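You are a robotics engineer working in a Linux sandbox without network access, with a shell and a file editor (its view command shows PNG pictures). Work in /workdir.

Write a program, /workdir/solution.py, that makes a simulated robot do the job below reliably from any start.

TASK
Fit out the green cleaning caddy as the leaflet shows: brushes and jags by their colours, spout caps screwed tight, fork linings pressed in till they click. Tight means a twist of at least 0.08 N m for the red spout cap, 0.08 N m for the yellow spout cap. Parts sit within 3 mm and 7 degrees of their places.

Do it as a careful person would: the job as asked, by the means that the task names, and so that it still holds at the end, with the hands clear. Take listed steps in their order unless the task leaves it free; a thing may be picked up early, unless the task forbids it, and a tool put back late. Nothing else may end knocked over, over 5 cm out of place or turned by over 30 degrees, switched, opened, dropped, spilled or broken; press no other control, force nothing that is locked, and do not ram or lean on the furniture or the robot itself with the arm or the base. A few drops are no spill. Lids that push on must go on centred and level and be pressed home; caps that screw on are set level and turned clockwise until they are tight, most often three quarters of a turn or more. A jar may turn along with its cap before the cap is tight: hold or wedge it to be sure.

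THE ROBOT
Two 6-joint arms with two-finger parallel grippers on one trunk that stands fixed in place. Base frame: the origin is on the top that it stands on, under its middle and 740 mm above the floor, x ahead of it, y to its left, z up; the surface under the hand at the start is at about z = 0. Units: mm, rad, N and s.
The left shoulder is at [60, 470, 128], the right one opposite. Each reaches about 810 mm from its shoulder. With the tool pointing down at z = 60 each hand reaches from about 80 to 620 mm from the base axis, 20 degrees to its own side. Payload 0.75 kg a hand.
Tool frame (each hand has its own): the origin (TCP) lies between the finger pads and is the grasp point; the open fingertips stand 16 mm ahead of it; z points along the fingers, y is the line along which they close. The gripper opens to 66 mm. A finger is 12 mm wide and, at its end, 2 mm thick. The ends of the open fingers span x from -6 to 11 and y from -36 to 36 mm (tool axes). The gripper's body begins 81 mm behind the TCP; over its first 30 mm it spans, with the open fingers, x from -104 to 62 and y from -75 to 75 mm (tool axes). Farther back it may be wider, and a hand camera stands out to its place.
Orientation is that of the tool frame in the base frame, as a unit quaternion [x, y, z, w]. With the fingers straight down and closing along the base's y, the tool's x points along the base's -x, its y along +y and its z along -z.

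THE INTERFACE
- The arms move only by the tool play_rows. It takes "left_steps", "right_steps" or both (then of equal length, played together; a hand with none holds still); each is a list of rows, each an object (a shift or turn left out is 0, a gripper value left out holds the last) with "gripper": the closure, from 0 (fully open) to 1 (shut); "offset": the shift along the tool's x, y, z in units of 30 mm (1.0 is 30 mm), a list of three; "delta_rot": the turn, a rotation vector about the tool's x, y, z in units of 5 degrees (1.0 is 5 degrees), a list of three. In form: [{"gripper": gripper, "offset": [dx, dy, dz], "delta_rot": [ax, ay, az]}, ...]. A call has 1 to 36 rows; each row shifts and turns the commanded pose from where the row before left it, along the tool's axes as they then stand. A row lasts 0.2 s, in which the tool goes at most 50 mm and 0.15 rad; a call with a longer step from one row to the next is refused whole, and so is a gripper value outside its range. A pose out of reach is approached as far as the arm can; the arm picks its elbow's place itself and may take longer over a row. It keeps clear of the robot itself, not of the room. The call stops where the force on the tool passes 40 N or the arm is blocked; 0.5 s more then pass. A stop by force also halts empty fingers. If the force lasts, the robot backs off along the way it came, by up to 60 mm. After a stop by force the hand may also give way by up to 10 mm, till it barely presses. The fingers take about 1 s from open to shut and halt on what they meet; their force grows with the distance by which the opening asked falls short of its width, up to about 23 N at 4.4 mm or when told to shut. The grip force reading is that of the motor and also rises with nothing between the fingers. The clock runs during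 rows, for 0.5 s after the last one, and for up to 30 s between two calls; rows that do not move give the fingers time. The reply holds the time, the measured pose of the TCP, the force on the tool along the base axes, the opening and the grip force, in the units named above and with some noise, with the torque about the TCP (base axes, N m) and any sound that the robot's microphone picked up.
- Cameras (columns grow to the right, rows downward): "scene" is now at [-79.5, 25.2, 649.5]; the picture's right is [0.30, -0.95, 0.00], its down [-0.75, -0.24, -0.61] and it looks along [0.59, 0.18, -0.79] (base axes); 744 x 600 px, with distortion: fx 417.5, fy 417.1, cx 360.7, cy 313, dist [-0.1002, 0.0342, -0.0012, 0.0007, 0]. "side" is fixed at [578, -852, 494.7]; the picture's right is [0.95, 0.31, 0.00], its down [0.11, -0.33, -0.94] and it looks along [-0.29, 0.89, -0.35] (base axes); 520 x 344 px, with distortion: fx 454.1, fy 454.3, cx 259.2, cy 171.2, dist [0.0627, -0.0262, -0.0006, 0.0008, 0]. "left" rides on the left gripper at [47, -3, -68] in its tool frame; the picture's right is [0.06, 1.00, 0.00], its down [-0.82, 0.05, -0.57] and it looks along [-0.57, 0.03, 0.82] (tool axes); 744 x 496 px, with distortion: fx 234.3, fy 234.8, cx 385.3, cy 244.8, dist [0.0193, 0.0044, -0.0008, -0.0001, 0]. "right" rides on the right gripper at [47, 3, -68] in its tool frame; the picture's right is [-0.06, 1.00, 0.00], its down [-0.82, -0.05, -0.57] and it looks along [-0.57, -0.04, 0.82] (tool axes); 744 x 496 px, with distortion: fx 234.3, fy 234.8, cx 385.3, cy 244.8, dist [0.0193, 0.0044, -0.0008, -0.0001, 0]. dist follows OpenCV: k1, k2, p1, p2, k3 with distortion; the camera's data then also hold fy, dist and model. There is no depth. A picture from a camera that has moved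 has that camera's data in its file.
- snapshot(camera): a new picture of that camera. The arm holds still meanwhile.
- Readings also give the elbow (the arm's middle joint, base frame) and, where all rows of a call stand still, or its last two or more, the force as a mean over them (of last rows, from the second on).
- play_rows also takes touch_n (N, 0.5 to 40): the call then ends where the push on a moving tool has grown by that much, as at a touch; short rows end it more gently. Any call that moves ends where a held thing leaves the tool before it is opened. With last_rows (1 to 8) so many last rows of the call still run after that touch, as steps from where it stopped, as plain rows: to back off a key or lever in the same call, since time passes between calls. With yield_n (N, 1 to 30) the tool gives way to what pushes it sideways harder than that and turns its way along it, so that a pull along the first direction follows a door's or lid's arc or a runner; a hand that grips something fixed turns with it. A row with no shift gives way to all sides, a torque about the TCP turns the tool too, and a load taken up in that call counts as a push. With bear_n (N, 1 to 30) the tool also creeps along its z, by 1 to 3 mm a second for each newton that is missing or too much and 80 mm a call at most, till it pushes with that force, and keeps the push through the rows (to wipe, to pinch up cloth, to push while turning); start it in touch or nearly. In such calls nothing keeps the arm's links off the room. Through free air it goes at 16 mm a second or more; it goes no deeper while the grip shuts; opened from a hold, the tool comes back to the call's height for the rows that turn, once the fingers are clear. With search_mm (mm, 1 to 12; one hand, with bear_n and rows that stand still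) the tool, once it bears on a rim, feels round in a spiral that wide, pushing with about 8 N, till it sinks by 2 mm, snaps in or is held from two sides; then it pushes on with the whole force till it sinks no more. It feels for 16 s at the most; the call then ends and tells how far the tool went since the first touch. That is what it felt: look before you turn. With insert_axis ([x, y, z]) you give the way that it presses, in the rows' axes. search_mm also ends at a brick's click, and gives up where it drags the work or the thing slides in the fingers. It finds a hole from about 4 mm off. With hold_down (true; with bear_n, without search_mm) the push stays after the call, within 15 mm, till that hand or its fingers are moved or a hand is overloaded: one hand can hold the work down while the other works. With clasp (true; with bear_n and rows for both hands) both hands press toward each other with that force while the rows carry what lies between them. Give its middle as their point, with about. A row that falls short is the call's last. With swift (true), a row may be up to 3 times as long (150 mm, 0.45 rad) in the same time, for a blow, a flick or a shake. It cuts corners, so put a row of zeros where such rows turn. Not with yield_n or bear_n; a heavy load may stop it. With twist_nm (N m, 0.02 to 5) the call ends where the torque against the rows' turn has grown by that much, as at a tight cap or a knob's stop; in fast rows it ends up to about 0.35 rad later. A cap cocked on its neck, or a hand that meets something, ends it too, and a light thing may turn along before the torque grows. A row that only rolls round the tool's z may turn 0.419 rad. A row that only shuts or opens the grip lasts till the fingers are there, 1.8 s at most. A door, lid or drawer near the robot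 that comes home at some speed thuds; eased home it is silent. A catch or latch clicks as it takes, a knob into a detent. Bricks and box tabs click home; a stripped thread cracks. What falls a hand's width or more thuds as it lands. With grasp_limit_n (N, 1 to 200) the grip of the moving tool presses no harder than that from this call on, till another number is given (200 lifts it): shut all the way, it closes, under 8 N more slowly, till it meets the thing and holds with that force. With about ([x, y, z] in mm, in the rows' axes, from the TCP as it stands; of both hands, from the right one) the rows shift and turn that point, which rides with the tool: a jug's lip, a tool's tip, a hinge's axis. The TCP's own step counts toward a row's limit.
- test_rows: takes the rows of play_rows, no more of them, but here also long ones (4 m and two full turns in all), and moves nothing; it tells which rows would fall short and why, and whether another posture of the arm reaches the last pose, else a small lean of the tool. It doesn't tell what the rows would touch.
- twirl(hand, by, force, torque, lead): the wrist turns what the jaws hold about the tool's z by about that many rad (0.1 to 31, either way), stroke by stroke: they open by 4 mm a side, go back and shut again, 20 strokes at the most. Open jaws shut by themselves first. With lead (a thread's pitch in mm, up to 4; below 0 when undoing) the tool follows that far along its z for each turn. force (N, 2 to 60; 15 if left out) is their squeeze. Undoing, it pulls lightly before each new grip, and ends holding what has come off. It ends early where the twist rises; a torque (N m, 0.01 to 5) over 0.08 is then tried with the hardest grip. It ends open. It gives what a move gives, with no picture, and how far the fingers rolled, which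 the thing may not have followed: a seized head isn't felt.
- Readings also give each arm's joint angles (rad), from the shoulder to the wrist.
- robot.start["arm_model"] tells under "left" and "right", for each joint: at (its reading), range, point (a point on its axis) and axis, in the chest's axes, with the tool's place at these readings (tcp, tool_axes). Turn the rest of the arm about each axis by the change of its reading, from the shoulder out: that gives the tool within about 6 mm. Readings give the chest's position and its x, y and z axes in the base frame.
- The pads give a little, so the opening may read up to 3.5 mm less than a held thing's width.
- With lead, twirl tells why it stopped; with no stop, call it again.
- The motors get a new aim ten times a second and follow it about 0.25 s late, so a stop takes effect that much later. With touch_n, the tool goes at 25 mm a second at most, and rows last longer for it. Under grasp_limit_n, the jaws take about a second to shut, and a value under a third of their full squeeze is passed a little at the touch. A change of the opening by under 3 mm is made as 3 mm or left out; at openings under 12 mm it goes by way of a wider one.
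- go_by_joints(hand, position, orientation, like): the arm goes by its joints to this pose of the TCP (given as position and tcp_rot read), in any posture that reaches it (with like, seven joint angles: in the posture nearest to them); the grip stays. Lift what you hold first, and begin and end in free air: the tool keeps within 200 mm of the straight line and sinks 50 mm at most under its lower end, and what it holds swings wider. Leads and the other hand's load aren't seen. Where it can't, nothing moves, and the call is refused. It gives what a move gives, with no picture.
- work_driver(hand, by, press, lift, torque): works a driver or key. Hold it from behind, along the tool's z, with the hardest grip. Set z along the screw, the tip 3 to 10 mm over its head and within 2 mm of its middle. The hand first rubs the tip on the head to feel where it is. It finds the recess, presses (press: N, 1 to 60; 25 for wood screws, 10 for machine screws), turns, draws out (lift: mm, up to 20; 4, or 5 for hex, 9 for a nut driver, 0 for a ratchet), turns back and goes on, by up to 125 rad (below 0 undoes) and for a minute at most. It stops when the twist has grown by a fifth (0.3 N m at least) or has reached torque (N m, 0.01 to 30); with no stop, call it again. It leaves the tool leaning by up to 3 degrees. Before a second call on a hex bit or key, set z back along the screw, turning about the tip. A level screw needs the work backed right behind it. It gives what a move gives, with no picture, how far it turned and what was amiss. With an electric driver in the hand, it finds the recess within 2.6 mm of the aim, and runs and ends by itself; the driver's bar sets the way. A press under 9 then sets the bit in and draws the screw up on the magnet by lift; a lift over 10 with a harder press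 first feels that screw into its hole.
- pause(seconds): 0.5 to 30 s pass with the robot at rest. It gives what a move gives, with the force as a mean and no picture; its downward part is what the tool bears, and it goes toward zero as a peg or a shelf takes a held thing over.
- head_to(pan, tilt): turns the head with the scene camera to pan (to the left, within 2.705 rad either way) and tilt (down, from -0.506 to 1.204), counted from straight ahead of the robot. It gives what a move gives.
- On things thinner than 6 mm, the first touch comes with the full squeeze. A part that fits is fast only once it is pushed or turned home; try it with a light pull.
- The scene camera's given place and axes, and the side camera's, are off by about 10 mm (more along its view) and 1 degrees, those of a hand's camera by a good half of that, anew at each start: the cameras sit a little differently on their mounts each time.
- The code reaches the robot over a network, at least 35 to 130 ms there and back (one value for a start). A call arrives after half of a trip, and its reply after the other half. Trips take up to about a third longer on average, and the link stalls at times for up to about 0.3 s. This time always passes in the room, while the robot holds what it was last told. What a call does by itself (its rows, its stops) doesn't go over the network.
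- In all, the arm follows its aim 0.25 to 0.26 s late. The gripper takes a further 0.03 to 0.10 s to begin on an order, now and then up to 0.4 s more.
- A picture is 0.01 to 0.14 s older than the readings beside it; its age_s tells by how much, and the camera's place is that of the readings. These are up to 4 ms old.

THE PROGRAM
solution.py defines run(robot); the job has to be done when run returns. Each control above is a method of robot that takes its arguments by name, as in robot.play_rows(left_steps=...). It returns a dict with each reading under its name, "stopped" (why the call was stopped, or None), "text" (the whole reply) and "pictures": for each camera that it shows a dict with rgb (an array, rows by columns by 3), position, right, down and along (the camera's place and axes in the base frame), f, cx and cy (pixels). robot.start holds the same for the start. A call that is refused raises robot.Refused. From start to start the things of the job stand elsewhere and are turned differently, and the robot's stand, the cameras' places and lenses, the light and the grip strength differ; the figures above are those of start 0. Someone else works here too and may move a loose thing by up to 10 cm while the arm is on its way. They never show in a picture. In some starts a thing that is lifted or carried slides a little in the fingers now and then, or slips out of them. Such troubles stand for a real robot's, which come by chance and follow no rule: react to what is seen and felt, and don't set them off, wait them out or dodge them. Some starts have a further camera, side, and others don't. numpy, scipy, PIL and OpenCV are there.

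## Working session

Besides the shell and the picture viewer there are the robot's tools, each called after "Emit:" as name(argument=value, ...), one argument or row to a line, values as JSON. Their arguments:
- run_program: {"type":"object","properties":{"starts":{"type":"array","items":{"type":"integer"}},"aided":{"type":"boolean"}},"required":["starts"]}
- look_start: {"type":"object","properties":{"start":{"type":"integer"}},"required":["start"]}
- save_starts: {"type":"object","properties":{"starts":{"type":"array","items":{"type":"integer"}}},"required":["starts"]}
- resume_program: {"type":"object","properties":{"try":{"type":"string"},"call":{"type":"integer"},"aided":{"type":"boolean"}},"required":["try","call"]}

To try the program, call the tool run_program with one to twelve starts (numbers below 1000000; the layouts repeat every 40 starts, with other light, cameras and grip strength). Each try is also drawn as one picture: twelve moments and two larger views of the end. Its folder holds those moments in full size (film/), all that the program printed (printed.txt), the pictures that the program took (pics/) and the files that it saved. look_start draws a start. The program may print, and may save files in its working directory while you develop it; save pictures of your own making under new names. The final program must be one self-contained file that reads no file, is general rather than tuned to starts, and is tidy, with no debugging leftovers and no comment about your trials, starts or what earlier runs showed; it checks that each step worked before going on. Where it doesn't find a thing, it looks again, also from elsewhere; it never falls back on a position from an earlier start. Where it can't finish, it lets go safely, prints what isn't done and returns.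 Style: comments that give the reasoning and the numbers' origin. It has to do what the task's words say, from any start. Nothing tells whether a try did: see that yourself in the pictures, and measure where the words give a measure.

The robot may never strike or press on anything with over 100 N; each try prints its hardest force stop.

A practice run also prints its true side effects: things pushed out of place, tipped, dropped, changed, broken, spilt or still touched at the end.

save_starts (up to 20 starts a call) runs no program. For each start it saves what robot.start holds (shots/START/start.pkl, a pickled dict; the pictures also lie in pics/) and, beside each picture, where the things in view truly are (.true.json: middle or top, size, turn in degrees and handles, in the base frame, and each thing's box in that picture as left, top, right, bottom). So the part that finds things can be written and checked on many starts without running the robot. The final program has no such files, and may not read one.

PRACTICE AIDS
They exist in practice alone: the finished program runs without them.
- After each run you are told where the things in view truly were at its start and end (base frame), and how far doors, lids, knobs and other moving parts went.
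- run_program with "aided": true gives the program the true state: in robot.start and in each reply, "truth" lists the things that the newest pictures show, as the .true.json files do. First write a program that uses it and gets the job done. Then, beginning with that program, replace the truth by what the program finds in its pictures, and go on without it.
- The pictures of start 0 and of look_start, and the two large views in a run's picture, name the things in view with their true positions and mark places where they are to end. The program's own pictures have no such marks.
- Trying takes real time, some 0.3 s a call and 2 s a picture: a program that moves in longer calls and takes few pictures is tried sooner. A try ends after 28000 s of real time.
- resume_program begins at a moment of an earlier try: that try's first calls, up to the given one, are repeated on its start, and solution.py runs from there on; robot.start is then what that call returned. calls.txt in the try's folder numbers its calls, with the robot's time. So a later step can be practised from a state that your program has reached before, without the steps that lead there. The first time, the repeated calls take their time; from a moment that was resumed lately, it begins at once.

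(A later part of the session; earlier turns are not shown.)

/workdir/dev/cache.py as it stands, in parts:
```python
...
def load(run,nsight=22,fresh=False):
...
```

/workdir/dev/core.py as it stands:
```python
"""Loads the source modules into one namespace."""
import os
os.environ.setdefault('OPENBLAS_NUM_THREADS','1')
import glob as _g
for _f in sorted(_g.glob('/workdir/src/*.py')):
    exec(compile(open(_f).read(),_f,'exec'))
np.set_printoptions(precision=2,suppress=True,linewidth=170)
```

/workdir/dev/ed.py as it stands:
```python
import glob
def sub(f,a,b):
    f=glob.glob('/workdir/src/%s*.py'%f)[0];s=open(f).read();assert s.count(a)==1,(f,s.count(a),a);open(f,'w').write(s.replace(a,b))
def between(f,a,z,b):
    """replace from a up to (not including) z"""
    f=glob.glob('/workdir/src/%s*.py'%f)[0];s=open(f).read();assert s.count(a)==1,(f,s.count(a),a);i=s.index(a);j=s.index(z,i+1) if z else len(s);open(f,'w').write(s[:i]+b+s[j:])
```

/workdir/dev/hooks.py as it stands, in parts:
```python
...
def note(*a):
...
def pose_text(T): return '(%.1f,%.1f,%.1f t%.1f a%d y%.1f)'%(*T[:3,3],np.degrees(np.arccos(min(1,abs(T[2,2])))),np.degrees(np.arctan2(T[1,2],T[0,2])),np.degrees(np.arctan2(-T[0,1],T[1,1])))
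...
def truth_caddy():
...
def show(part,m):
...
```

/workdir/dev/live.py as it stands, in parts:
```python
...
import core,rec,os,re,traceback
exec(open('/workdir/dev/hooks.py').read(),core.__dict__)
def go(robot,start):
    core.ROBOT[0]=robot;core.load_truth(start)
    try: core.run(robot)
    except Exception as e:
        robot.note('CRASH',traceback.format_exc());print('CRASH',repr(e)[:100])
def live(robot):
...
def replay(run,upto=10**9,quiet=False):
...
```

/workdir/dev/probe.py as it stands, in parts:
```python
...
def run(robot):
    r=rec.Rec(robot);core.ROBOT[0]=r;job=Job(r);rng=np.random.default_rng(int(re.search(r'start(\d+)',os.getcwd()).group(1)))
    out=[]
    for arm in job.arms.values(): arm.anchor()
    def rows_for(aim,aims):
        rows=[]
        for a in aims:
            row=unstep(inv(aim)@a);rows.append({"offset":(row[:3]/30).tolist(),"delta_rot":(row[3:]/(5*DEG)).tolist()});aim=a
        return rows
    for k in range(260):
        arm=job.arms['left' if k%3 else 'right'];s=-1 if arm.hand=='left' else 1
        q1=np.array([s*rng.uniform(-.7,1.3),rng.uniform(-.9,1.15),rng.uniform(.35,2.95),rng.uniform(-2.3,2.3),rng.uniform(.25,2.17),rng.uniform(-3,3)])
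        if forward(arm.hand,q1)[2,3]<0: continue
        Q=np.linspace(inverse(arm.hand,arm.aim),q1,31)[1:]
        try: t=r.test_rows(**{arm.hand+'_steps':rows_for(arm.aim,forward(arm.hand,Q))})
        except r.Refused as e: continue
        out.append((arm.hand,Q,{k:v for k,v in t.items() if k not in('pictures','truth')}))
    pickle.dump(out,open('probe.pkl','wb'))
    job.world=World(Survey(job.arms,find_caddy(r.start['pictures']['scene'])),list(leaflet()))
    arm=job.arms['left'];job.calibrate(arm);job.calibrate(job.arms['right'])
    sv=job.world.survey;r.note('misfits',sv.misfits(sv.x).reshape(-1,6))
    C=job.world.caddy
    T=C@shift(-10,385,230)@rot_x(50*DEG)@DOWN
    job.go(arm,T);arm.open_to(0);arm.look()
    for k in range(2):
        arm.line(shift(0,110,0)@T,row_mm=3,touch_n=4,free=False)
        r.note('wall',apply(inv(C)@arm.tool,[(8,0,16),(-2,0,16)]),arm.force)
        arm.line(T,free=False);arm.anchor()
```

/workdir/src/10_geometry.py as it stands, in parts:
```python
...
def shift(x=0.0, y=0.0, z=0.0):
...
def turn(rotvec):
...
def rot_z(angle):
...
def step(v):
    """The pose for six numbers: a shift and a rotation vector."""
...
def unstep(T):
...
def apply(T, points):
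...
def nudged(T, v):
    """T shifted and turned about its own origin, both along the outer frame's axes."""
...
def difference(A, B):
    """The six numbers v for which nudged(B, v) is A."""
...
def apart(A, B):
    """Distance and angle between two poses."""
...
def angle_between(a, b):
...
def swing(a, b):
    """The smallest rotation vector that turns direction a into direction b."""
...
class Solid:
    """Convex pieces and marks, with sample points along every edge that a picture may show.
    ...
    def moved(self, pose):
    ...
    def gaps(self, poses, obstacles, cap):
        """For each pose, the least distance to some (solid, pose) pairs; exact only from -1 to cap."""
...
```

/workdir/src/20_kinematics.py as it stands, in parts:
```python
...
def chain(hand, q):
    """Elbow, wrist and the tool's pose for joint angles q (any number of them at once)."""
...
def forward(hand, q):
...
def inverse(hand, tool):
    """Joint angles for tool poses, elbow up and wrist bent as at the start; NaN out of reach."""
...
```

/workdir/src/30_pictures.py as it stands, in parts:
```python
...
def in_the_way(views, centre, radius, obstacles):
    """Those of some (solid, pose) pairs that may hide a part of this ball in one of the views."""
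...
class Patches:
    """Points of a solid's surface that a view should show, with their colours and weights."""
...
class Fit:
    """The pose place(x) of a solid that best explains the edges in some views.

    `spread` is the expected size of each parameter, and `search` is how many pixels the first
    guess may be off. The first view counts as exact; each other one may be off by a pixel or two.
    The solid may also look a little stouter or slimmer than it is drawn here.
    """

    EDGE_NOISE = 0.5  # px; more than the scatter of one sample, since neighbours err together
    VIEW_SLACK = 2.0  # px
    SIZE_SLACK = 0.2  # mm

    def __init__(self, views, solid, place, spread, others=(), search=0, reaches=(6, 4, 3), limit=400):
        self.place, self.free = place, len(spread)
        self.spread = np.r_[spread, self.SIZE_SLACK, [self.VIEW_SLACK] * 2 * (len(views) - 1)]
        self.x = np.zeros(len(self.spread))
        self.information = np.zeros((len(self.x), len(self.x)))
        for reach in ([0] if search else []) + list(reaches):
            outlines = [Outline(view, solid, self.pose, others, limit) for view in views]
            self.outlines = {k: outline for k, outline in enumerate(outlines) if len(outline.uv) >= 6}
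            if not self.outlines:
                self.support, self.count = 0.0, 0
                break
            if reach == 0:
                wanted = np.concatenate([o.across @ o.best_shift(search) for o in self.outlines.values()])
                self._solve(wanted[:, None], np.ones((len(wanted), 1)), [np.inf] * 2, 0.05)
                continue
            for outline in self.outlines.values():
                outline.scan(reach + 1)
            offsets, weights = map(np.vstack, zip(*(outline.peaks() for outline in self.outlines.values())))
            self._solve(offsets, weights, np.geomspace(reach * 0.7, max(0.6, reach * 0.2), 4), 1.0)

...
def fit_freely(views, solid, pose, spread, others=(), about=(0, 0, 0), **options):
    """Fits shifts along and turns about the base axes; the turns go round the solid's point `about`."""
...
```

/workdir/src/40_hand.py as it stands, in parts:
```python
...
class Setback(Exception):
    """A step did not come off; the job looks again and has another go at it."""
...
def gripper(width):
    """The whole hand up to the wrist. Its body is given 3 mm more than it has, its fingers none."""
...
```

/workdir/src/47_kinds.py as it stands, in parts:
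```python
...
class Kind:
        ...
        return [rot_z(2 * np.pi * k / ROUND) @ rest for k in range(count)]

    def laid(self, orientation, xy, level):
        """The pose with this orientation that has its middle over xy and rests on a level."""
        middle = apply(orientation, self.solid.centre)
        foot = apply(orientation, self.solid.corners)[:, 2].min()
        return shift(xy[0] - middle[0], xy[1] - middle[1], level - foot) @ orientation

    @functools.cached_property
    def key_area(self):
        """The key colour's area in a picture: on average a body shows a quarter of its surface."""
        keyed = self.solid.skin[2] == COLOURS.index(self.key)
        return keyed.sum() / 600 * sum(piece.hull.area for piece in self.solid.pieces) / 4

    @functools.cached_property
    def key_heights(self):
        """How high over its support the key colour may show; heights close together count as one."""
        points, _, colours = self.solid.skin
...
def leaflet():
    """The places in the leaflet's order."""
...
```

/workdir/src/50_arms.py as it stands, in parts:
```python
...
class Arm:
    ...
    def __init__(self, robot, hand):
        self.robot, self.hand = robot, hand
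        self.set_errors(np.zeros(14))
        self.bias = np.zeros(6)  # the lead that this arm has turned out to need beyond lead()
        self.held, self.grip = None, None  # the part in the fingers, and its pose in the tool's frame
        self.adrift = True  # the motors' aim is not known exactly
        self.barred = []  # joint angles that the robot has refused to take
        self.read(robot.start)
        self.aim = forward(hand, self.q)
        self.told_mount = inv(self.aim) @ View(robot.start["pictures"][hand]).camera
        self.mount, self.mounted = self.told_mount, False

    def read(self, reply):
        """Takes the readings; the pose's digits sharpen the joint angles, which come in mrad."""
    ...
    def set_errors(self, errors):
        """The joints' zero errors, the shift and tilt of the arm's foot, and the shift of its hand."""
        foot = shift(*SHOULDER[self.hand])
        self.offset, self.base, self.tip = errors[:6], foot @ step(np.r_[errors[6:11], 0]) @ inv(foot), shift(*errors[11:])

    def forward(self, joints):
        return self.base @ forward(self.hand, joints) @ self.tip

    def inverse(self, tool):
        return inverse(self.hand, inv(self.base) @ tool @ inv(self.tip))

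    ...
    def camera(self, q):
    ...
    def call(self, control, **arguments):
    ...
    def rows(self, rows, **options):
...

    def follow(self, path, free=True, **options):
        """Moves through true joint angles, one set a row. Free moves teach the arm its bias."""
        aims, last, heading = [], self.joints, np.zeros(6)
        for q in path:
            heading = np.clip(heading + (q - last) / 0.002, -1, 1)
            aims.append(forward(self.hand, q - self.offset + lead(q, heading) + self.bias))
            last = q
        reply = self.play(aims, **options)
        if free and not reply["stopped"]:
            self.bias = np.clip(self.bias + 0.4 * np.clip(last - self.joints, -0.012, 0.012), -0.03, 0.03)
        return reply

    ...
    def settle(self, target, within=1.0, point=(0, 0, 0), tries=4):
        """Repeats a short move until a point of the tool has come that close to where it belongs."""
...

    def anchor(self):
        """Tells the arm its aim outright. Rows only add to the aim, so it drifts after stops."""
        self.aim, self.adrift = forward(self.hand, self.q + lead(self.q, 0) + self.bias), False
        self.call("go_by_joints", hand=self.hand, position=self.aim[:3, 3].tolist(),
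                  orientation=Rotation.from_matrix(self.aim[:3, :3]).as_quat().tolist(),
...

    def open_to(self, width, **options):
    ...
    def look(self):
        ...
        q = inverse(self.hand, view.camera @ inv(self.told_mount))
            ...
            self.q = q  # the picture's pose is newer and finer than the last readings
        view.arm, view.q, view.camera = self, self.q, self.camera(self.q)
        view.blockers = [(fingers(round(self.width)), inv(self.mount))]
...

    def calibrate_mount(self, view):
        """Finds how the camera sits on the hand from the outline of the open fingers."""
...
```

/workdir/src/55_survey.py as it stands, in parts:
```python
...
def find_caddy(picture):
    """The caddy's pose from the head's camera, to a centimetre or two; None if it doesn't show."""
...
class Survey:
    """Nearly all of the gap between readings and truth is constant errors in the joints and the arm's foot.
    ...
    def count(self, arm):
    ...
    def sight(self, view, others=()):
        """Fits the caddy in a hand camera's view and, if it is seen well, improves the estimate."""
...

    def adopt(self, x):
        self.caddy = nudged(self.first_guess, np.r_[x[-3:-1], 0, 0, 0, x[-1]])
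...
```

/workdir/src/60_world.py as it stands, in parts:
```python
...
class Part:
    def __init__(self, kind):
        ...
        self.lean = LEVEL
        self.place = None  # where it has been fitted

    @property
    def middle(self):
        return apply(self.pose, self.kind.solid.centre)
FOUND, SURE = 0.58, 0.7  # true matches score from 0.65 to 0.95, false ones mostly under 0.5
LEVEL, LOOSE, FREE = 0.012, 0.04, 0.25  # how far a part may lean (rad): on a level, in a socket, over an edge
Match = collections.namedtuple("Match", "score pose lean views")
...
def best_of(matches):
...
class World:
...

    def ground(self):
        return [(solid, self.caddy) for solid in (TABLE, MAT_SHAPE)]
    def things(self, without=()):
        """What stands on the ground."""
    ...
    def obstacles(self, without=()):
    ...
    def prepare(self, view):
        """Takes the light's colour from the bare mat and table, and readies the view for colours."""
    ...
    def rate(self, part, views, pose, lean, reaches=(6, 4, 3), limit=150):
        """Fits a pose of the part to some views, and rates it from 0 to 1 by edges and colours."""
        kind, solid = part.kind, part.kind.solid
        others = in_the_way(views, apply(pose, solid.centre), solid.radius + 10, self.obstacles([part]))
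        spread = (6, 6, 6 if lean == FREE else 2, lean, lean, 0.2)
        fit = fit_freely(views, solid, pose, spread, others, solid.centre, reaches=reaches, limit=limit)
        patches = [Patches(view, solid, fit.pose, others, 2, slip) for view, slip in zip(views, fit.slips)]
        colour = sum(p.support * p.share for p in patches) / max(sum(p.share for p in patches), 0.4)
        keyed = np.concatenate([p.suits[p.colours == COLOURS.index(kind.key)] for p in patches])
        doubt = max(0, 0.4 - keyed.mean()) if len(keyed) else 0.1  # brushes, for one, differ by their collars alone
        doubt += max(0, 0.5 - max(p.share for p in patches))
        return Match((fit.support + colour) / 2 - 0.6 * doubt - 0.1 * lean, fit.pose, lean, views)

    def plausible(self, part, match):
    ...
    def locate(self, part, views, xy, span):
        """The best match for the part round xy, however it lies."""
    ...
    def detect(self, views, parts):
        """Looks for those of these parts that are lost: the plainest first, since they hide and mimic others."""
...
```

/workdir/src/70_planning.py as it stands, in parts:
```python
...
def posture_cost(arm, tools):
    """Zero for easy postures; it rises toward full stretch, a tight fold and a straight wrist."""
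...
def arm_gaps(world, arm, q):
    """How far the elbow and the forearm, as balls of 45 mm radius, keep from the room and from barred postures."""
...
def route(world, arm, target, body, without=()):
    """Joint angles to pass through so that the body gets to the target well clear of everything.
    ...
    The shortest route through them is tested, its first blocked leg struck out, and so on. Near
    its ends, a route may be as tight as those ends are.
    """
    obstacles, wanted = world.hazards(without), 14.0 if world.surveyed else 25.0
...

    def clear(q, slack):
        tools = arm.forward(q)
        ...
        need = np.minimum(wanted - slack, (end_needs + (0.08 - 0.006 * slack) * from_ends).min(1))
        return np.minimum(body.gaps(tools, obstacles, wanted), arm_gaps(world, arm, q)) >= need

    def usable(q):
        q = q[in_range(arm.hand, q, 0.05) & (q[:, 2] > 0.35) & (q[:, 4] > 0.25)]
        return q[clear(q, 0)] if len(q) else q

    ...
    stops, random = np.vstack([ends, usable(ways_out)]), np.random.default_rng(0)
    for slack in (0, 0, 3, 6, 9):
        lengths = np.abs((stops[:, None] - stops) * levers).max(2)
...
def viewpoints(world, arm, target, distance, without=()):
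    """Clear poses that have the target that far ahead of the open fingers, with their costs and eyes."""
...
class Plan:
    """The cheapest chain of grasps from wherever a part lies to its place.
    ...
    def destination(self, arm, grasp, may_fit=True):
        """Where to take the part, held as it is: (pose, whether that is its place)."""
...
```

```bash
cd /workdir && cat > /tmp/e.py <<'EOF'
import sys; sys.path.insert(0,'/workdir/dev')
from ed import *
# ---- per-view slack
sub('30','''The first view counts as exact; each other one may be off by a pixel or two.
''','''The first view counts as exact; each other one may be off by a pixel or two,
    the less the more alike the arm's postures were.
''')
sub('30','''    VIEW_SLACK = 2.0  # px
''','')
sub('30','''        self.spread = np.r_[spread, self.SIZE_SLACK, [self.VIEW_SLACK] * 2 * (len(views) - 1)]''',
'''        slacks = [min(2, 0.5 + 4 * np.abs(view.q - views[0].q).max()) if view.arm is views[0].arm else 2 for view in views[1:]]
        self.spread = np.r_[spread, self.SIZE_SLACK, np.repeat(slacks, 2)]''')
# ---- arm: trim
sub('50','''@ inv(foot), shift(*errors[11:])
''','''@ inv(foot), shift(*errors[11:])
        self.trim = np.eye(4)  # what is left of the errors in the posture of the latest picture
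''')
sub('50','forward(self.hand, joints) @ self.tip\n','forward(self.hand, joints) @ self.tip @ self.trim\n')
sub('50','inv(self.base) @ tool @ inv(self.tip))','inv(self.base) @ tool @ inv(self.tip @ self.trim))')
sub('50','''        view.arm, view.q, view.camera = self''','''        self.trim = np.eye(4)
        view.arm, view.q, view.camera = self''')
sub('50','''self.held, self.grip = None, None  # the part in the fingers, and its pose in the tool's frame''',
'''self.held, self.grip, self.pinch = None, None, None  # the part in the fingers, its pose in the tool's frame, and how''')
sub('55','''    def adopt(self, x):''','''    def trim(self, view, others):
        """Where enough of the caddy shows, takes out what error is left in this very posture."""
        arm = view.arm
        fit = fit_freely([view], CADDY, self.caddy, [1.2] * 3 + [0.4 * DEG] * 3, others, apply(inv(self.caddy), arm.tool[:3, 3]), reaches=(7, 5, 4, 3))
        note("  trim %.2f %d" % (fit.support, fit.count), fit.x[:3], np.degrees(fit.x[3:6]), "%.2f" % fit.x[6])  # DEV
        if fit.support > 0.6 and fit.count > 80:
            arm.trim = inv(arm.tool) @ self.caddy @ inv(fit.pose) @ arm.tool
            view.camera = arm.camera(view.q)

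    def adopt(self, x):''')
sub('47','''    @functools.cached_property
    def key_area''','''    def spun_like(self, pose, other):
        """The pose turned about the part's own axis, as far as its symmetry allows, to be most like another."""
        M, pitch = pose[:3, :3].T @ other[:3, :3], 2 * np.pi / len(self.turns)
        angle = np.arctan2(M[1, 0] - M[0, 1], M[0, 0] + M[1, 1])
        return pose @ rot_z(angle if len(self.turns) == ROUND else round(angle / pitch) * pitch)

    @functools.cached_property
    def key_area''')
# ---- world
sub('60','''        kind, solid = part.kind, part.kind.solid
        others = in_the_way(views, apply(pose, solid.centre), solid.radius + 10, self.obstacles([part]))
        spread = (6, 6, 6 if lean == FREE else 2, lean, lean, 0.2)
        fit = fit_freely(views, solid, pose, spread, others, solid.centre, reaches=reaches, limit=limit)
        patches = [Patches(view, solid, fit.pose, others, 2, slip) for view, slip in zip(views, fit.slips)]
        colour = sum(p.support * p.share for p in patches) / max(sum(p.share for p in patches), 0.4)
        keyed = np.concatenate([p.suits[p.colours == COLOURS.index(kind.key)] for p in patches])
        doubt = max(0, 0.4 - keyed.mean()) if len(keyed) else 0.1  # brushes, for one, differ by their collars alone
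        doubt += max(0, 0.5 - max(p.share for p in patches))
        return Match((fit.support + colour) / 2 - 0.6 * doubt - 0.1 * lean, fit.pose, lean, views)
''','''        kind, solid = part.kind, part.kind.solid
        others = in_the_way(views, apply(pose, solid.centre), solid.radius + 10, self.obstacles([part]))
        spread = (6, 6, 6 if lean == FREE else 1.5, lean, lean, 0.2)
        fit = fit_freely(views, solid, pose, spread, others, solid.centre, reaches=reaches, limit=limit)
        patches = [Patches(view, solid, fit.pose, others, 2, slip) for view, slip in zip(views, fit.slips)]
        colour = sum(p.support * p.share for p in patches) / max(sum(p.share for p in patches), 0.3)
        keyed = np.concatenate([p.suits[p.colours == COLOURS.index(kind.key)] for p in patches])
        doubt = max(0, 0.4 - keyed.mean()) if len(keyed) else 0.1  # brushes, for one, differ by their collars alone
        doubt += max(0, 0.4 - max(p.share for p in patches))
        return Match((fit.support + colour) / 2 - 0.6 * doubt - 0.1 * lean, fit.pose, lean, views)
''')
s=open('/workdir/src/60_world.py').read()+'''
    # ---- keeping track of parts

    def confirm(self, part, view):
        """Sharpens the part's pose by a new picture, or marks it lost if it isn't there."""
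        match = self.rate(part, [view], part.pose, part.lean, (10, 6, 4, 3))
        if match.score < SURE:
            match = best_of([match, self.locate(part, [view], part.middle[:2], 6 + 0.6 * part.kind.solid.radius)])
        note("  confirm", part.kind.name, "%.2f" % match.score, show(part, match))  # DEV
        if match.score < FOUND - 0.08:
            part.pose, part.views = None, []
            return False
        earlier = part.views[:2] if np.linalg.norm(apply(match.pose, part.kind.solid.centre) - part.middle) < 10 else []
        if earlier:
            together = best_of(self.rate(part, [view] + earlier, match.pose, lean, (6, 4, 3), 200) for lean in {match.lean, FREE})
            note("  together", len(together.views), "%.2f" % together.score, show(part, together))  # DEV
            match = together if together.score > min(SURE, match.score - 0.1) else match
        _, part.pose, part.lean, part.views = match
        return True

    def review(self, view, without=()):
        """Looks afresh for any loose part close by whose colours are gone from its place."""
        for part in self.parts:
            if part.pose is not None and not part.place and part not in without and np.linalg.norm(part.middle - view.eye) < 280:
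                patches = Patches(view, part.kind.solid, part.pose, self.obstacles([part]), 2)
                keyed = patches.suits[patches.colours == COLOURS.index(part.kind.key)]
                if patches.share > 0.7 and len(keyed) > 3 and keyed.mean() < 0.3 and not self.confirm(part, view):
                    self.detect([view], [part])

    def refit_grip(self, view):
        """Finds how the held part sits in the fingers: as it was taken or, if that fits worse, slid or swung."""
        arm = view.arm
        solid, tool, pad = arm.held.kind.solid, arm.tool, shift(*arm.pinch.pad)

        def attempt(start, spread):
            fit = Fit([view], solid, lambda x: tool @ pad @ step(x) @ step(start) @ inv(pad) @ arm.grip, spread,
                      self.things(), reaches=(12, 8, 5, 3) if spread[0] > 1 else (5, 4, 3), limit=200)
            return Match((fit.support + Patches(view, solid, fit.pose, self.things()).support) / 2, fit.pose, FREE, [view])

        # The pads fix the part's y and its turns about x and z.
        match = attempt(np.zeros(6), (0.6, 0.4, 0.6, 0.012, 0.015, 0.015))
        down = -tool[2, :3] * (1, 0, 1)
        starts = [np.zeros(6)] if match.score > 0.75 else [np.r_[slide * down, 0, swung, 0] for slide in (0, 6, 12) for swung in (0, -0.25, 0.25)]
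        slid = best_of(attempt(start, (3, 0.5, 5, 0.03, 0.15, 0.04)) for start in starts)
        note("  grip %.2f %.2f" % (match.score, slid.score), *(grip_text(arm, inv(tool) @ m.pose) for m in (match, slid)))  # DEV
        arm.grip = inv(tool) @ (slid if slid.score > max(match.score + 0.04, 0.5) else match).pose
        view.blockers.append((solid, inv(arm.mount) @ arm.grip))

    def refit_seated(self, part, view):
        """Sharpens the pose of a fitted part, which has no more than its play to move in."""
        others = in_the_way([view], part.middle, part.kind.solid.radius, self.obstacles([part]))
        fit = fit_freely([view], part.kind.solid, part.pose, (0.7, 0.7, 0.5, 0.008, 0.008, 0.015), others, reaches=(5, 4, 3))
        note("  host %.2f %d" % (fit.support, fit.count), fit.x[:3], np.degrees(fit.x[3:6]))  # DEV
        if fit.support > 0.5:
            part.pose = fit.pose
'''
open('/workdir/src/60_world.py','w').write(s)
# ---- route: keep high
sub('70','''    Near
''' if False else '''its ends, a route may be as tight as those ends are.
''','''its ends, a route may be as tight as those ends are. If it can, it also passes above all that
    may have been moved since it was last seen.
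''')
sub('70','''        return np.minimum(body.gaps(tools, obstacles, wanted), arm_gaps(world, arm, q)) >= need
''','''        climbed = lowest(end_tools) - 8 + 0.7 * np.maximum(0, np.linalg.norm(tools[:, None, :2, 3] - end_tools[:, :2, 3], axis=2) - 20)
        high = (slack > 0) | (lowest(tools) > np.minimum(110, climbed.min(1)))
        return high & (np.minimum(body.gaps(tools, obstacles, wanted), arm_gaps(world, arm, q)) >= need)
''')
sub('70','''    def clear(q, slack):''','''    def lowest(tools):
        return (tools[:, 2, :3] @ body.corners.T).min(1) + tools[:, 2, 3]

    def clear(q, slack):''')
sub('70','return q[clear(q, 0)] if len(q) else q','return q[clear(q, 0.1)] if len(q) else q')
sub('70','for slack in (0, 0, 3, 6, 9):','for slack in (0, 0.1, 0.1, 3, 6, 9):')
EOF
python3 /tmp/e.py
cat >> dev/hooks.py <<'EOF'
def grip_text(arm,grip):
    pad=shift(*arm.pinch.pad);v=unstep(inv(pad)@grip@inv(arm.grip)@pad)
    return '[%.1f %.1f %.1f | %.1f %.1f %.1f]'%(*v[:3],*np.degrees(v[3:]))
def vtext(v): return '[%.1f %.1f %.1f | %.1f %.1f %.1f]'%(*v[:3],*np.degrees(v[3:]))
def chosen_places(places):
    try: only=_json.load(open('/workdir/dev/only.json')).get(str(START[0]))
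    except Exception: only=None
    return [p for p in places if not only or any(o in p.name for o in only)]
START=[0]
EOF
sed -i 's/core.ROBOT\[0\]=robot;core.load_truth(start)/core.ROBOT[0]=robot;core.load_truth(start);core.START[0]=start/; s/core.ROBOT\[0\]=r;core.load_truth(int(re.search(r.start(\\d+).,run).group(1)))/core.ROBOT[0]=r;core.START[0]=int(re.search(r"start(\\d+)",run).group(1));core.load_truth(core.START[0])/' dev/live.py; grep -n START dev/live.py | cut -c1-150
cat > src/80_job.py <<'EOF'
# ======================================================================================
# Moving the hands about and looking over the bench
# ======================================================================================

def raised(pose, height):
    return shift(0, 0, height) @ pose


def backed_off(tool):
    return tool @ shift(0, 0, -STANDOFF)


class Bench:
    # Spots (caddy frame) whose pictures together cover the mat and the table round it.
    SPOTS = [(60, -330), (230, -320), (-140, -300), (-150, -80), (130, -80), (130, 80), (-150, 150), (0, 310), (150, 350), (0, 0)]

    def __init__(self, robot):
        self.robot = robot
        self.arms = {hand: Arm(robot, hand) for hand in HANDS}
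        self.world = None

    def go(self, arm, target):
        """Takes a hand to a pose by a clear way, with the other one out of it."""
        for other in self.arms.values():
            if other is not arm:
                self.rest(other)
        self.travel(arm, target)

    def rest(self, arm):
        home = shift(300, 0.9 * SHOULDER[arm.hand][1] - 20, 270) @ DOWN
        if apart(arm.tool, home)[0] > 90:
            self.travel(arm, home)

    def travel(self, arm, target):
        if arm.adrift:
            arm.anchor()
        body = gripper(round(arm.width))
        if arm.held:
            body = Solid(body.pieces + arm.held.kind.solid.moved(arm.grip).pieces)
        reply = arm.travel(route(self.world, arm, target, body))
        self.check_hold(arm)
        if reply["stopped"]:
            raise Setback("the arm was stopped on its way")

    def check_hold(self, arm):
        """The fingers run together when a part leaves them."""
        if arm.held and arm.width < max(0.5 * arm.pinch.width, arm.pinch.width - 12):
            part, arm.held = arm.held, None
            part.last_seen = np.r_[arm.tool[:2, 3], MAT]
            raise Setback(f"the {part.kind.name} slipped out of the fingers")

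    def look(self, arm, about=()):
        """A picture, and all that it tells about the arm, what it holds and the parts other than these."""
        view = self.world.prepare(arm.look())
        if self.world.surveyed:
            carried = [(arm.held.kind.solid, arm.tool @ arm.grip)] if arm.held else []
            self.world.survey.trim(view, [thing for thing in self.world.things() if thing[0] is not CADDY] + carried)
            if arm.held:
                self.world.refit_grip(view)
            self.world.review(view, about)
        return view

    def look_at(self, target, distance, eyes=(), hands=HANDS, about=()):
        """A picture of a spot, by whichever hand has the best view unlike those from these eyes."""
        choices = [(cost + 3 * sum(angle_between(eye - target, used - target) < 30 * DEG for used in eyes), arm, tool)
                   for arm in map(self.arms.get, hands) for cost, tool, eye in viewpoints(self.world, arm, target, distance, about)]
        if not choices:
            return None
        _, arm, tool = min(choices, key=lambda choice: choice[0])
        self.go(arm, tool)
        if not arm.held and arm.width < FULL_OPENING - 3:
            arm.open_to(FULL_OPENING)
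        return self.look(arm, about)

    def survey(self):
        """Finds the caddy, calibrates both arms on it and finds the parts."""
        caddy = find_caddy(self.robot.start["pictures"]["scene"])
        for pan in (0.3, 0.8, -0.2, -0.7, 0.3):
            if caddy is None:
                self.robot.head_to(pan=pan, tilt=0.95)
                caddy = find_caddy(self.robot.snapshot(camera="scene")["pictures"]["scene"])
        if caddy is None:
            raise Setback("the caddy is nowhere to be seen")
        world = self.world = World(Survey(self.arms, caddy), list(leaflet()))
        views = [view for arm in self.arms.values() for view in self.calibrate(arm)]
        for view in self.sweep(170, []):
            world.survey.sight(view)
            views.append(view)
        for view in views:
            view.camera = view.arm.camera(view.q)
            world.prepare(view)
        note("survey", len(world.survey.sightings), pose_text(truth_caddy() @ inv(world.caddy)))  # DEV
        world.detect(views, world.parts)
        eyes = [view.eye for view in views]
        for view in self.sweep(120, eyes) if world.lost() else ():
            views = views[-15:] + [view]
            world.detect([view], world.lost())
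            if not world.lost():
                break
        world.detect(views, world.lost())
        world.surveyed = True

    def calibrate(self, arm):
        """Views the caddy from postures that differ as much as they can, until six views have told."""
        survey, views, used = self.world.survey, [], []
        corners = apply(self.world.caddy, CADDY.corners[::3])
        tools = np.array([tool for y in (-330, -220, -110, 0, 110) for distance in (130, 200)
                          for cost, tool, _ in viewpoints(self.world, arm, apply(self.world.caddy, (0, y, DECK)), distance) if cost < 6])
        seen = np.einsum("nij,kj->nki", inv(tools @ arm.mount), np.c_[corners, np.ones(len(corners))])
        in_picture = ((np.abs(seen[..., 0]) < 1.4 * seen[..., 2]) & (np.abs(seen[..., 1] + 0.3 * seen[..., 2]) < 0.65 * seen[..., 2])).mean(1)
        costs = 6 * (1 - in_picture) + np.linalg.norm(seen[..., :3], axis=2).mean(1) / 80 + posture_cost(arm, tools)
        q = arm.inverse(tools)
        for _ in range(10):
            novelty = np.min([np.linalg.norm((q - other) * (1, 1, 1, 1.5, 1.5, 0.6), axis=1) for other in used], axis=0) if used else 0
            k = np.argmin(costs + 0.2 * np.abs(q - arm.joints).max(1) - 2 * np.minimum(novelty, 1.3) + (0 if used else 8 * tools[:, 2, 2]))
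            self.go(arm, tools[k])
            views.append(arm.look())
            if not arm.mounted:
                arm.calibrate_mount(views[-1])
            used.append(q[k])
            survey.sight(views[-1])
            if survey.count(arm) == 6:
                return views
        raise Setback(f"the {arm.hand} hand's camera can't make out the caddy")

    def sweep(self, distance, eyes, spots=None):
        """Pictures of the whole bench, one by one, taken from other sides than these eyes."""
        for spot in spots or self.SPOTS:
            view = self.look_at(apply(self.world.caddy, (*spot, 30)), distance, eyes)
            if view:
                eyes.append(view.eye)
                yield view

    def find(self, part):
        """Looks for a lost part: round where it was last, then further and further off."""
        last, eyes, views = apply(inv(self.world.caddy), part.last_seen)[:2], [], []
        spots = [last, last] + sorted(self.SPOTS, key=lambda spot: np.linalg.norm(last - spot))
        for view in itertools.chain(self.sweep(170, eyes, spots), self.sweep(110, eyes, spots)):
            views = views[-3:] + [view]
            self.world.detect(views, self.world.lost())
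            if part.pose is not None:
                return
        raise Setback(f"the {part.kind.name} can't be found")
EOF
cat > src/90_job.py <<'EOF'
# ======================================================================================
# The job
# ======================================================================================

class Job(Bench):
    HOVER = 9.0  # how far over its place's rim a part waits while the camera checks it

    def __init__(self, robot):
        super().__init__(robot)
        self.fitted = {}  # the part in each finished place, by the place's name

    def goal(self, place):
        return (self.fitted[place.host].pose if place.host else self.world.caddy) @ place.pose

    # ---- taking a part and putting it down

    def take(self, part, plan):
        """Stands off the part until a picture from there leaves the plan as it is, then grips and lifts it."""
        pick, seen = None, False
        for _ in range(6):
            pick = plan.pick(pick)
            if pick is None:
                return None
            arm = pick.arm
            note("pick", arm.hand, "%.1f" % pick.cost, pose_text(pick.tool), pick.grasp.pinch.point, pick.opening, pick.twisted)  # DEV
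            off, turned = apart(arm.tool, backed_off(pick.tool))
            if seen and off < 10 and turned < 12 * DEG and abs(arm.width - pick.opening) < 4:
                break
            if arm.width > pick.opening + 2:
                arm.open_to(pick.opening)
            self.go(arm, backed_off(pick.tool))
            if arm.width < pick.opening - 2:
                arm.open_to(pick.opening)
            seen = self.world.confirm(part, self.look(arm, [part]))
            if not seen:
                raise Setback(f"the {part.kind.name} is no longer where it was")
        plan.shunned.append(pick.tool)
        on_part = inv(part.pose) @ pick.tool
        arm.line(backed_off(pick.tool))
        reply = arm.approach(pick.tool, touch_n=10)
        note("  at part", vtext(unstep(inv(pick.tool) @ arm.tool)))  # DEV
        expected = part.pose
        if apart(arm.tool, pick.tool)[0] > 4 or not self.world.confirm(part, self.look(arm, [part])):
            raise Setback(f"the fingers did not get round the {part.kind.name}")
        target = part.kind.spun_like(part.pose, expected) @ on_part
        note("  shifted", vtext(unstep(inv(pick.tool) @ target)))  # DEV
        if apart(target, pick.tool)[0] > 6:
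            raise Setback(f"the {part.kind.name} has moved")
        arm.settle(nudged(pick.tool, np.r_[target[:3, 3] - pick.tool[:3, 3], 0, 0, 0]), 0.9, tries=2)
        self.grip(arm, part, pick)
        return arm

    def grip(self, arm, part, pick):
        pinch, pose = pick.grasp.pinch, part.kind.spun_like(part.pose, pick.tool @ inv(pick.grasp.tool))
        arm.open_to(0)
        part.views = []
        note("  shut %.1f of %.1f" % (arm.width, pinch.width), vtext(unstep(inv(pose) @ arm.tool @ inv(pick.grasp.tool))))  # DEV
        if not -3.5 < arm.width - pinch.width < 2.5:
            arm.open_to(pick.opening)
            raise Setback(f"the fingers did not close on the {part.kind.name} as they should")
        # The pads draw the part to the middle between them and square it with their faces.
        grip = inv(arm.tool) @ pose
        point, line = apply(grip, pinch.point), grip[:3, :3] @ pinch.axis
        square = swing(line, EY * np.sign(line[1]))
        arm.held, arm.pinch, part.pose = part, pinch, None
        arm.grip = shift(*point * (1, 0, 1)) @ turn(square) @ shift(*-point) @ grip
        arm.line(raised(arm.tool, part.kind.sunk + 18), 8, free=False)
        self.check_hold(arm)

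    def let_go(self, arm):
        """Opens the fingers with the arm relaxed, so that it doesn't spring, and backs off."""
        part, here = arm.held, arm.tool
        arm.relax()
        arm.open_to(arm.pinch.width + Plan.RELEASE)
        part.pose, part.lean, part.views, arm.held = here @ arm.grip, LOOSE, [], None
        note("  released", vtext(unstep(inv(here) @ arm.tool)))  # DEV
        arm.line(backed_off(here), 10)

    def put_down(self, arm, pose):
        part = arm.held
        self.go(arm, raised(pose, 20) @ inv(arm.grip))
        self.look(arm)
        hanging = arm.tool @ arm.grip
        arm.approach(raised(part.kind.spun_like(pose, hanging), -1) @ inv(arm.grip), touch_n=6)
        self.check_hold(arm)
        self.let_go(arm)
        self.world.confirm(part, self.look(arm, [part]))

    # ---- fitting a part

    def shortfall(self, arm, place):
        """The held part's shift and turn away from its place."""
        held = arm.tool @ arm.grip
        return difference(held, place.kind.spun_like(self.goal(place), held))

    def sight_place(self, arm, place):
        """The tool's pose with the held part in its place, from a fresh picture of both."""
        view = self.look(arm)
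        if place.host:
            self.world.refit_seated(self.fitted[place.host], view)
        return place.kind.spun_like(self.goal(place), arm.tool @ arm.grip) @ inv(arm.grip)

    def insert(self, arm, place, pose):
        """Lowers the held part into its place, feeling for it if it lands on the rim."""
        self.go(arm, raised(pose, place.depth + self.HOVER) @ inv(arm.grip))
        for attempt in range(4):
            target = self.sight_place(arm, place)
            foot = arm.grip[:3, 3]
            arm.line(raised(target, place.depth + self.HOVER), 4)
            for height in (6, 3.5, 1.5):
                arm.creep(raised(target, place.depth + height))
                note("  over", height, vtext(self.shortfall(arm, place)))  # DEV
            arm.line(raised(target, -2), 2, free=False, touch_n=5)
            self.check_hold(arm)
            note("  landed", vtext(self.shortfall(arm, place)), arm.force)  # DEV
            if self.shortfall(arm, place)[2] > 2.5:
                reply = arm.press(6, search_mm=3)
                note("  search", vtext(self.shortfall(arm, place)), reply["text"][-260:])  # DEV
                arm.relax()
                self.check_hold(arm)
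            self.sight_place(arm, place)
            note("  seated", vtext(self.shortfall(arm, place)), arm.force)  # DEV
            if self.shortfall(arm, place)[2] < place.depth - 3.5:
                return
            arm.line(raised(arm.tool, place.depth + self.HOVER - self.shortfall(arm, place)[2]), 5, free=False)
        raise Setback(f"the {place.name} does not go in")

    def screw_on(self, arm, place):
        part = arm.held
        for _ in range(3):
            reply = arm.call("twirl", hand=arm.hand, by=12.0, force=15, torque=0.18, lead=3.0)
            arm.adrift = True
            note("  twirl", vtext(self.shortfall(arm, place)), reply["stopped"], reply["text"][-400:])  # DEV
            if reply["stopped"]:
                break

    def click_home(self, arm, place):
        reply = arm.press(25)
        note("  click", vtext(self.shortfall(arm, place)), arm.force, reply["text"][-300:])  # DEV

    def inspect(self, part, place, view):
        """Whether the picture has the part in its place."""
        goal = place.kind.spun_like(self.goal(place), part.pose)
        match = self.world.rate(part, [view], goal, LOOSE, (8, 6, 4, 3), 250)
        off = difference(match.pose, goal)
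        note("  inspect %.2f" % match.score, vtext(off), show(part, match))  # DEV
        part.pose = match.pose
        return match.score > FOUND - 0.08 and np.linalg.norm(off[:3]) < 20 and np.linalg.norm(off[3:5]) < 5 * DEG

    def advance(self, part, place):
        """Moves the part one step on: to a free spot or into its place. Tells if it is there now."""
        if part.pose is None:
            self.find(part)
        plan = Plan(self.world, self.arms, part, place, self.goal(place))
        plan.shunned = part.shunned
        arm = self.take(part, plan)
        if arm is None:
            raise Setback(f"the {part.kind.name} can't be gripped where it lies")
        part.shunned = []
        pose, there = plan.destination(arm, Grasp(inv(arm.grip), arm.pinch))
        note("carry", there, pose_text(pose), pose_text(pose @ inv(arm.grip)))  # DEV
        if not there:
            self.put_down(arm, pose)
            return False
        self.insert(arm, place, pose)
        if place.fix == "screw":
            self.screw_on(arm, place)
        if place.fix == "click":
            self.click_home(arm, place)
        self.let_go(arm)
        if self.inspect(part, place, self.look(arm, [part])):
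            return True
        raise Setback(f"the {place.name} does not sit in its place")

    def recover(self):
        """After a setback: the hands back off, and put down what they hold."""
        for arm in self.arms.values():
            if arm.held:
                arm.held.pose = arm.tool @ arm.grip
                plan = Plan(self.world, self.arms, arm.held)
                arm.held.pose = None
                self.put_down(arm, plan.destination(arm, Grasp(inv(arm.grip), arm.pinch))[0])
            elif gripper(round(arm.width)).gaps(arm.tool[None], self.world.obstacles(), 15)[0] < 12:
                arm.relax()
                arm.line(backed_off(arm.tool), 10)

    def fill(self, place):
        spare = [part for part in self.world.parts if part.kind is place.kind and not part.place]
        part = min(spare, key=lambda part: np.inf if part.pose is None else np.linalg.norm(part.middle - self.goal(place)[:3, 3]))
        setbacks = 0
        for _ in range(12):
            try:
                if setbacks:
                    self.recover()
                if self.advance(part, place):
                    part.place, self.fitted[place.name] = place, part
                    return
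            except Setback as setback:
                note("SETBACK", setback)  # DEV
                setbacks += 1
                if setbacks == 3:
                    break
        self.recover()

    def run(self):
        self.survey()
        for place in chosen_places(self.world.places):
            note("=====", place.name)  # DEV
            if place.host is None or place.host in self.fitted:
                self.fill(place)
        for arm in self.arms.values():
            self.rest(arm)
        print("Not done:", [place.name for place in chosen_places(self.world.places) if place.name not in self.fitted])


def run(robot):
    Job(robot).run()
EOF
mv src/80_job.py src/80_bench.py
python3 - <<'EOF'
import sys; sys.path.insert(0,'/workdir/dev')
from ed import *
sub('60','''        self.place = None  # where it has been fitted
''','''        self.place = None  # where it has been fitted
        self.last_seen = np.array([300.0, 0.0, MAT])
        self.shunned = []  # tool poses from which it has been tried in vain
''')
sub('60','''    def ground(self):''','''    def lost(self):
        held = [arm.held for arm in self.survey.arms.values()]
        return [part for part in self.parts if part.pose is None and part not in held]

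    def ground(self):''')
sub('60','''            part.pose, part.views = None, []
            return False''','''            part.last_seen, part.pose, part.views = part.middle, None, []
            return False''')
sub('50','''    def anchor(self):''','''    def approach(self, target, touch_n):
        """Moves straight to a pose among other things, gently, with a pause to correct the aim."""
        way = difference(target, self.tool)
        reply = self.line(nudged(target, -way * min(1, 8 / np.linalg.norm(way[:3]))), 5, touch_n=touch_n)
        return reply if reply["stopped"] else self.line(target, 3, touch_n=touch_n)

    def creep(self, target):
        """A small step whose whole miss is made up for in the next one, if that goes the same way."""
        q = self.inverse(target)
        self.follow([(self.joints + q) / 2, q], learn=0.8)

    def press(self, force, **options):
        """Bears straight down, whichever way the tool leans."""
        reply = self.rows([{}] * 6, bear_n=force, insert_axis=(-self.tool[2, :3]).tolist(), **options)
        self.adrift = True
        return reply

    def relax(self):
        """Has the motors hold the arm just where it is, pushing on nothing."""
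        self.anchor()

    def anchor(self):''')
sub('50','''    def follow(self, path, free=True, **options):
        """Moves through true joint angles, one set a row. Free moves teach the arm its bias."""''','''    def follow(self, path, learn=0.4, **options):
        """Moves through true joint angles, one set a row, and takes a share of its miss into the bias."""''')
sub('50','''        if free and not reply["stopped"]:
            self.bias = np.clip(self.bias + 0.4 *''','''        if not reply["stopped"]:
            self.bias = np.clip(self.bias + learn *''')
s=open('/workdir/src/90_job.py').read().replace('free=False','learn=0');open('/workdir/src/90_job.py','w').write(s)
EOF
cat > dev/only.json <<'EOF'
{"0":["block","guide","tin","red jag","blue brush"],"4":["block","guide","tin","yellow jag","red brush"],"9":["block","guide","tin","blue jag","yellow brush"],
"5":["bottle","cap"],"15":["bottle","cap"],"20":["bottle","cap"],
"31":["handle","fork","lining"],"37":["handle","fork","lining"],"32":["handle","fork","lining"]}
EOF
cd dev && python3 -c "
import live
try: j=live.replay('011_start16',12)
except Exception as e:
    import traceback;traceback.print_exc()
"
```

```text
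5:    core.ROBOT[0]=robot;core.load_truth(start);core.START[0]=start
13:    r=rec.Replay(run,upto);r.quiet=quiet;core.ROBOT[0]=r;core.START[0]=int(re.search(r"start(\d+)",run).group(1));core.load_truth(core.START[0]);jo
   7    8.1     1 mount 0.96 [-5.13  1.1   3.85 -0.01 -0.01  0.01]
```

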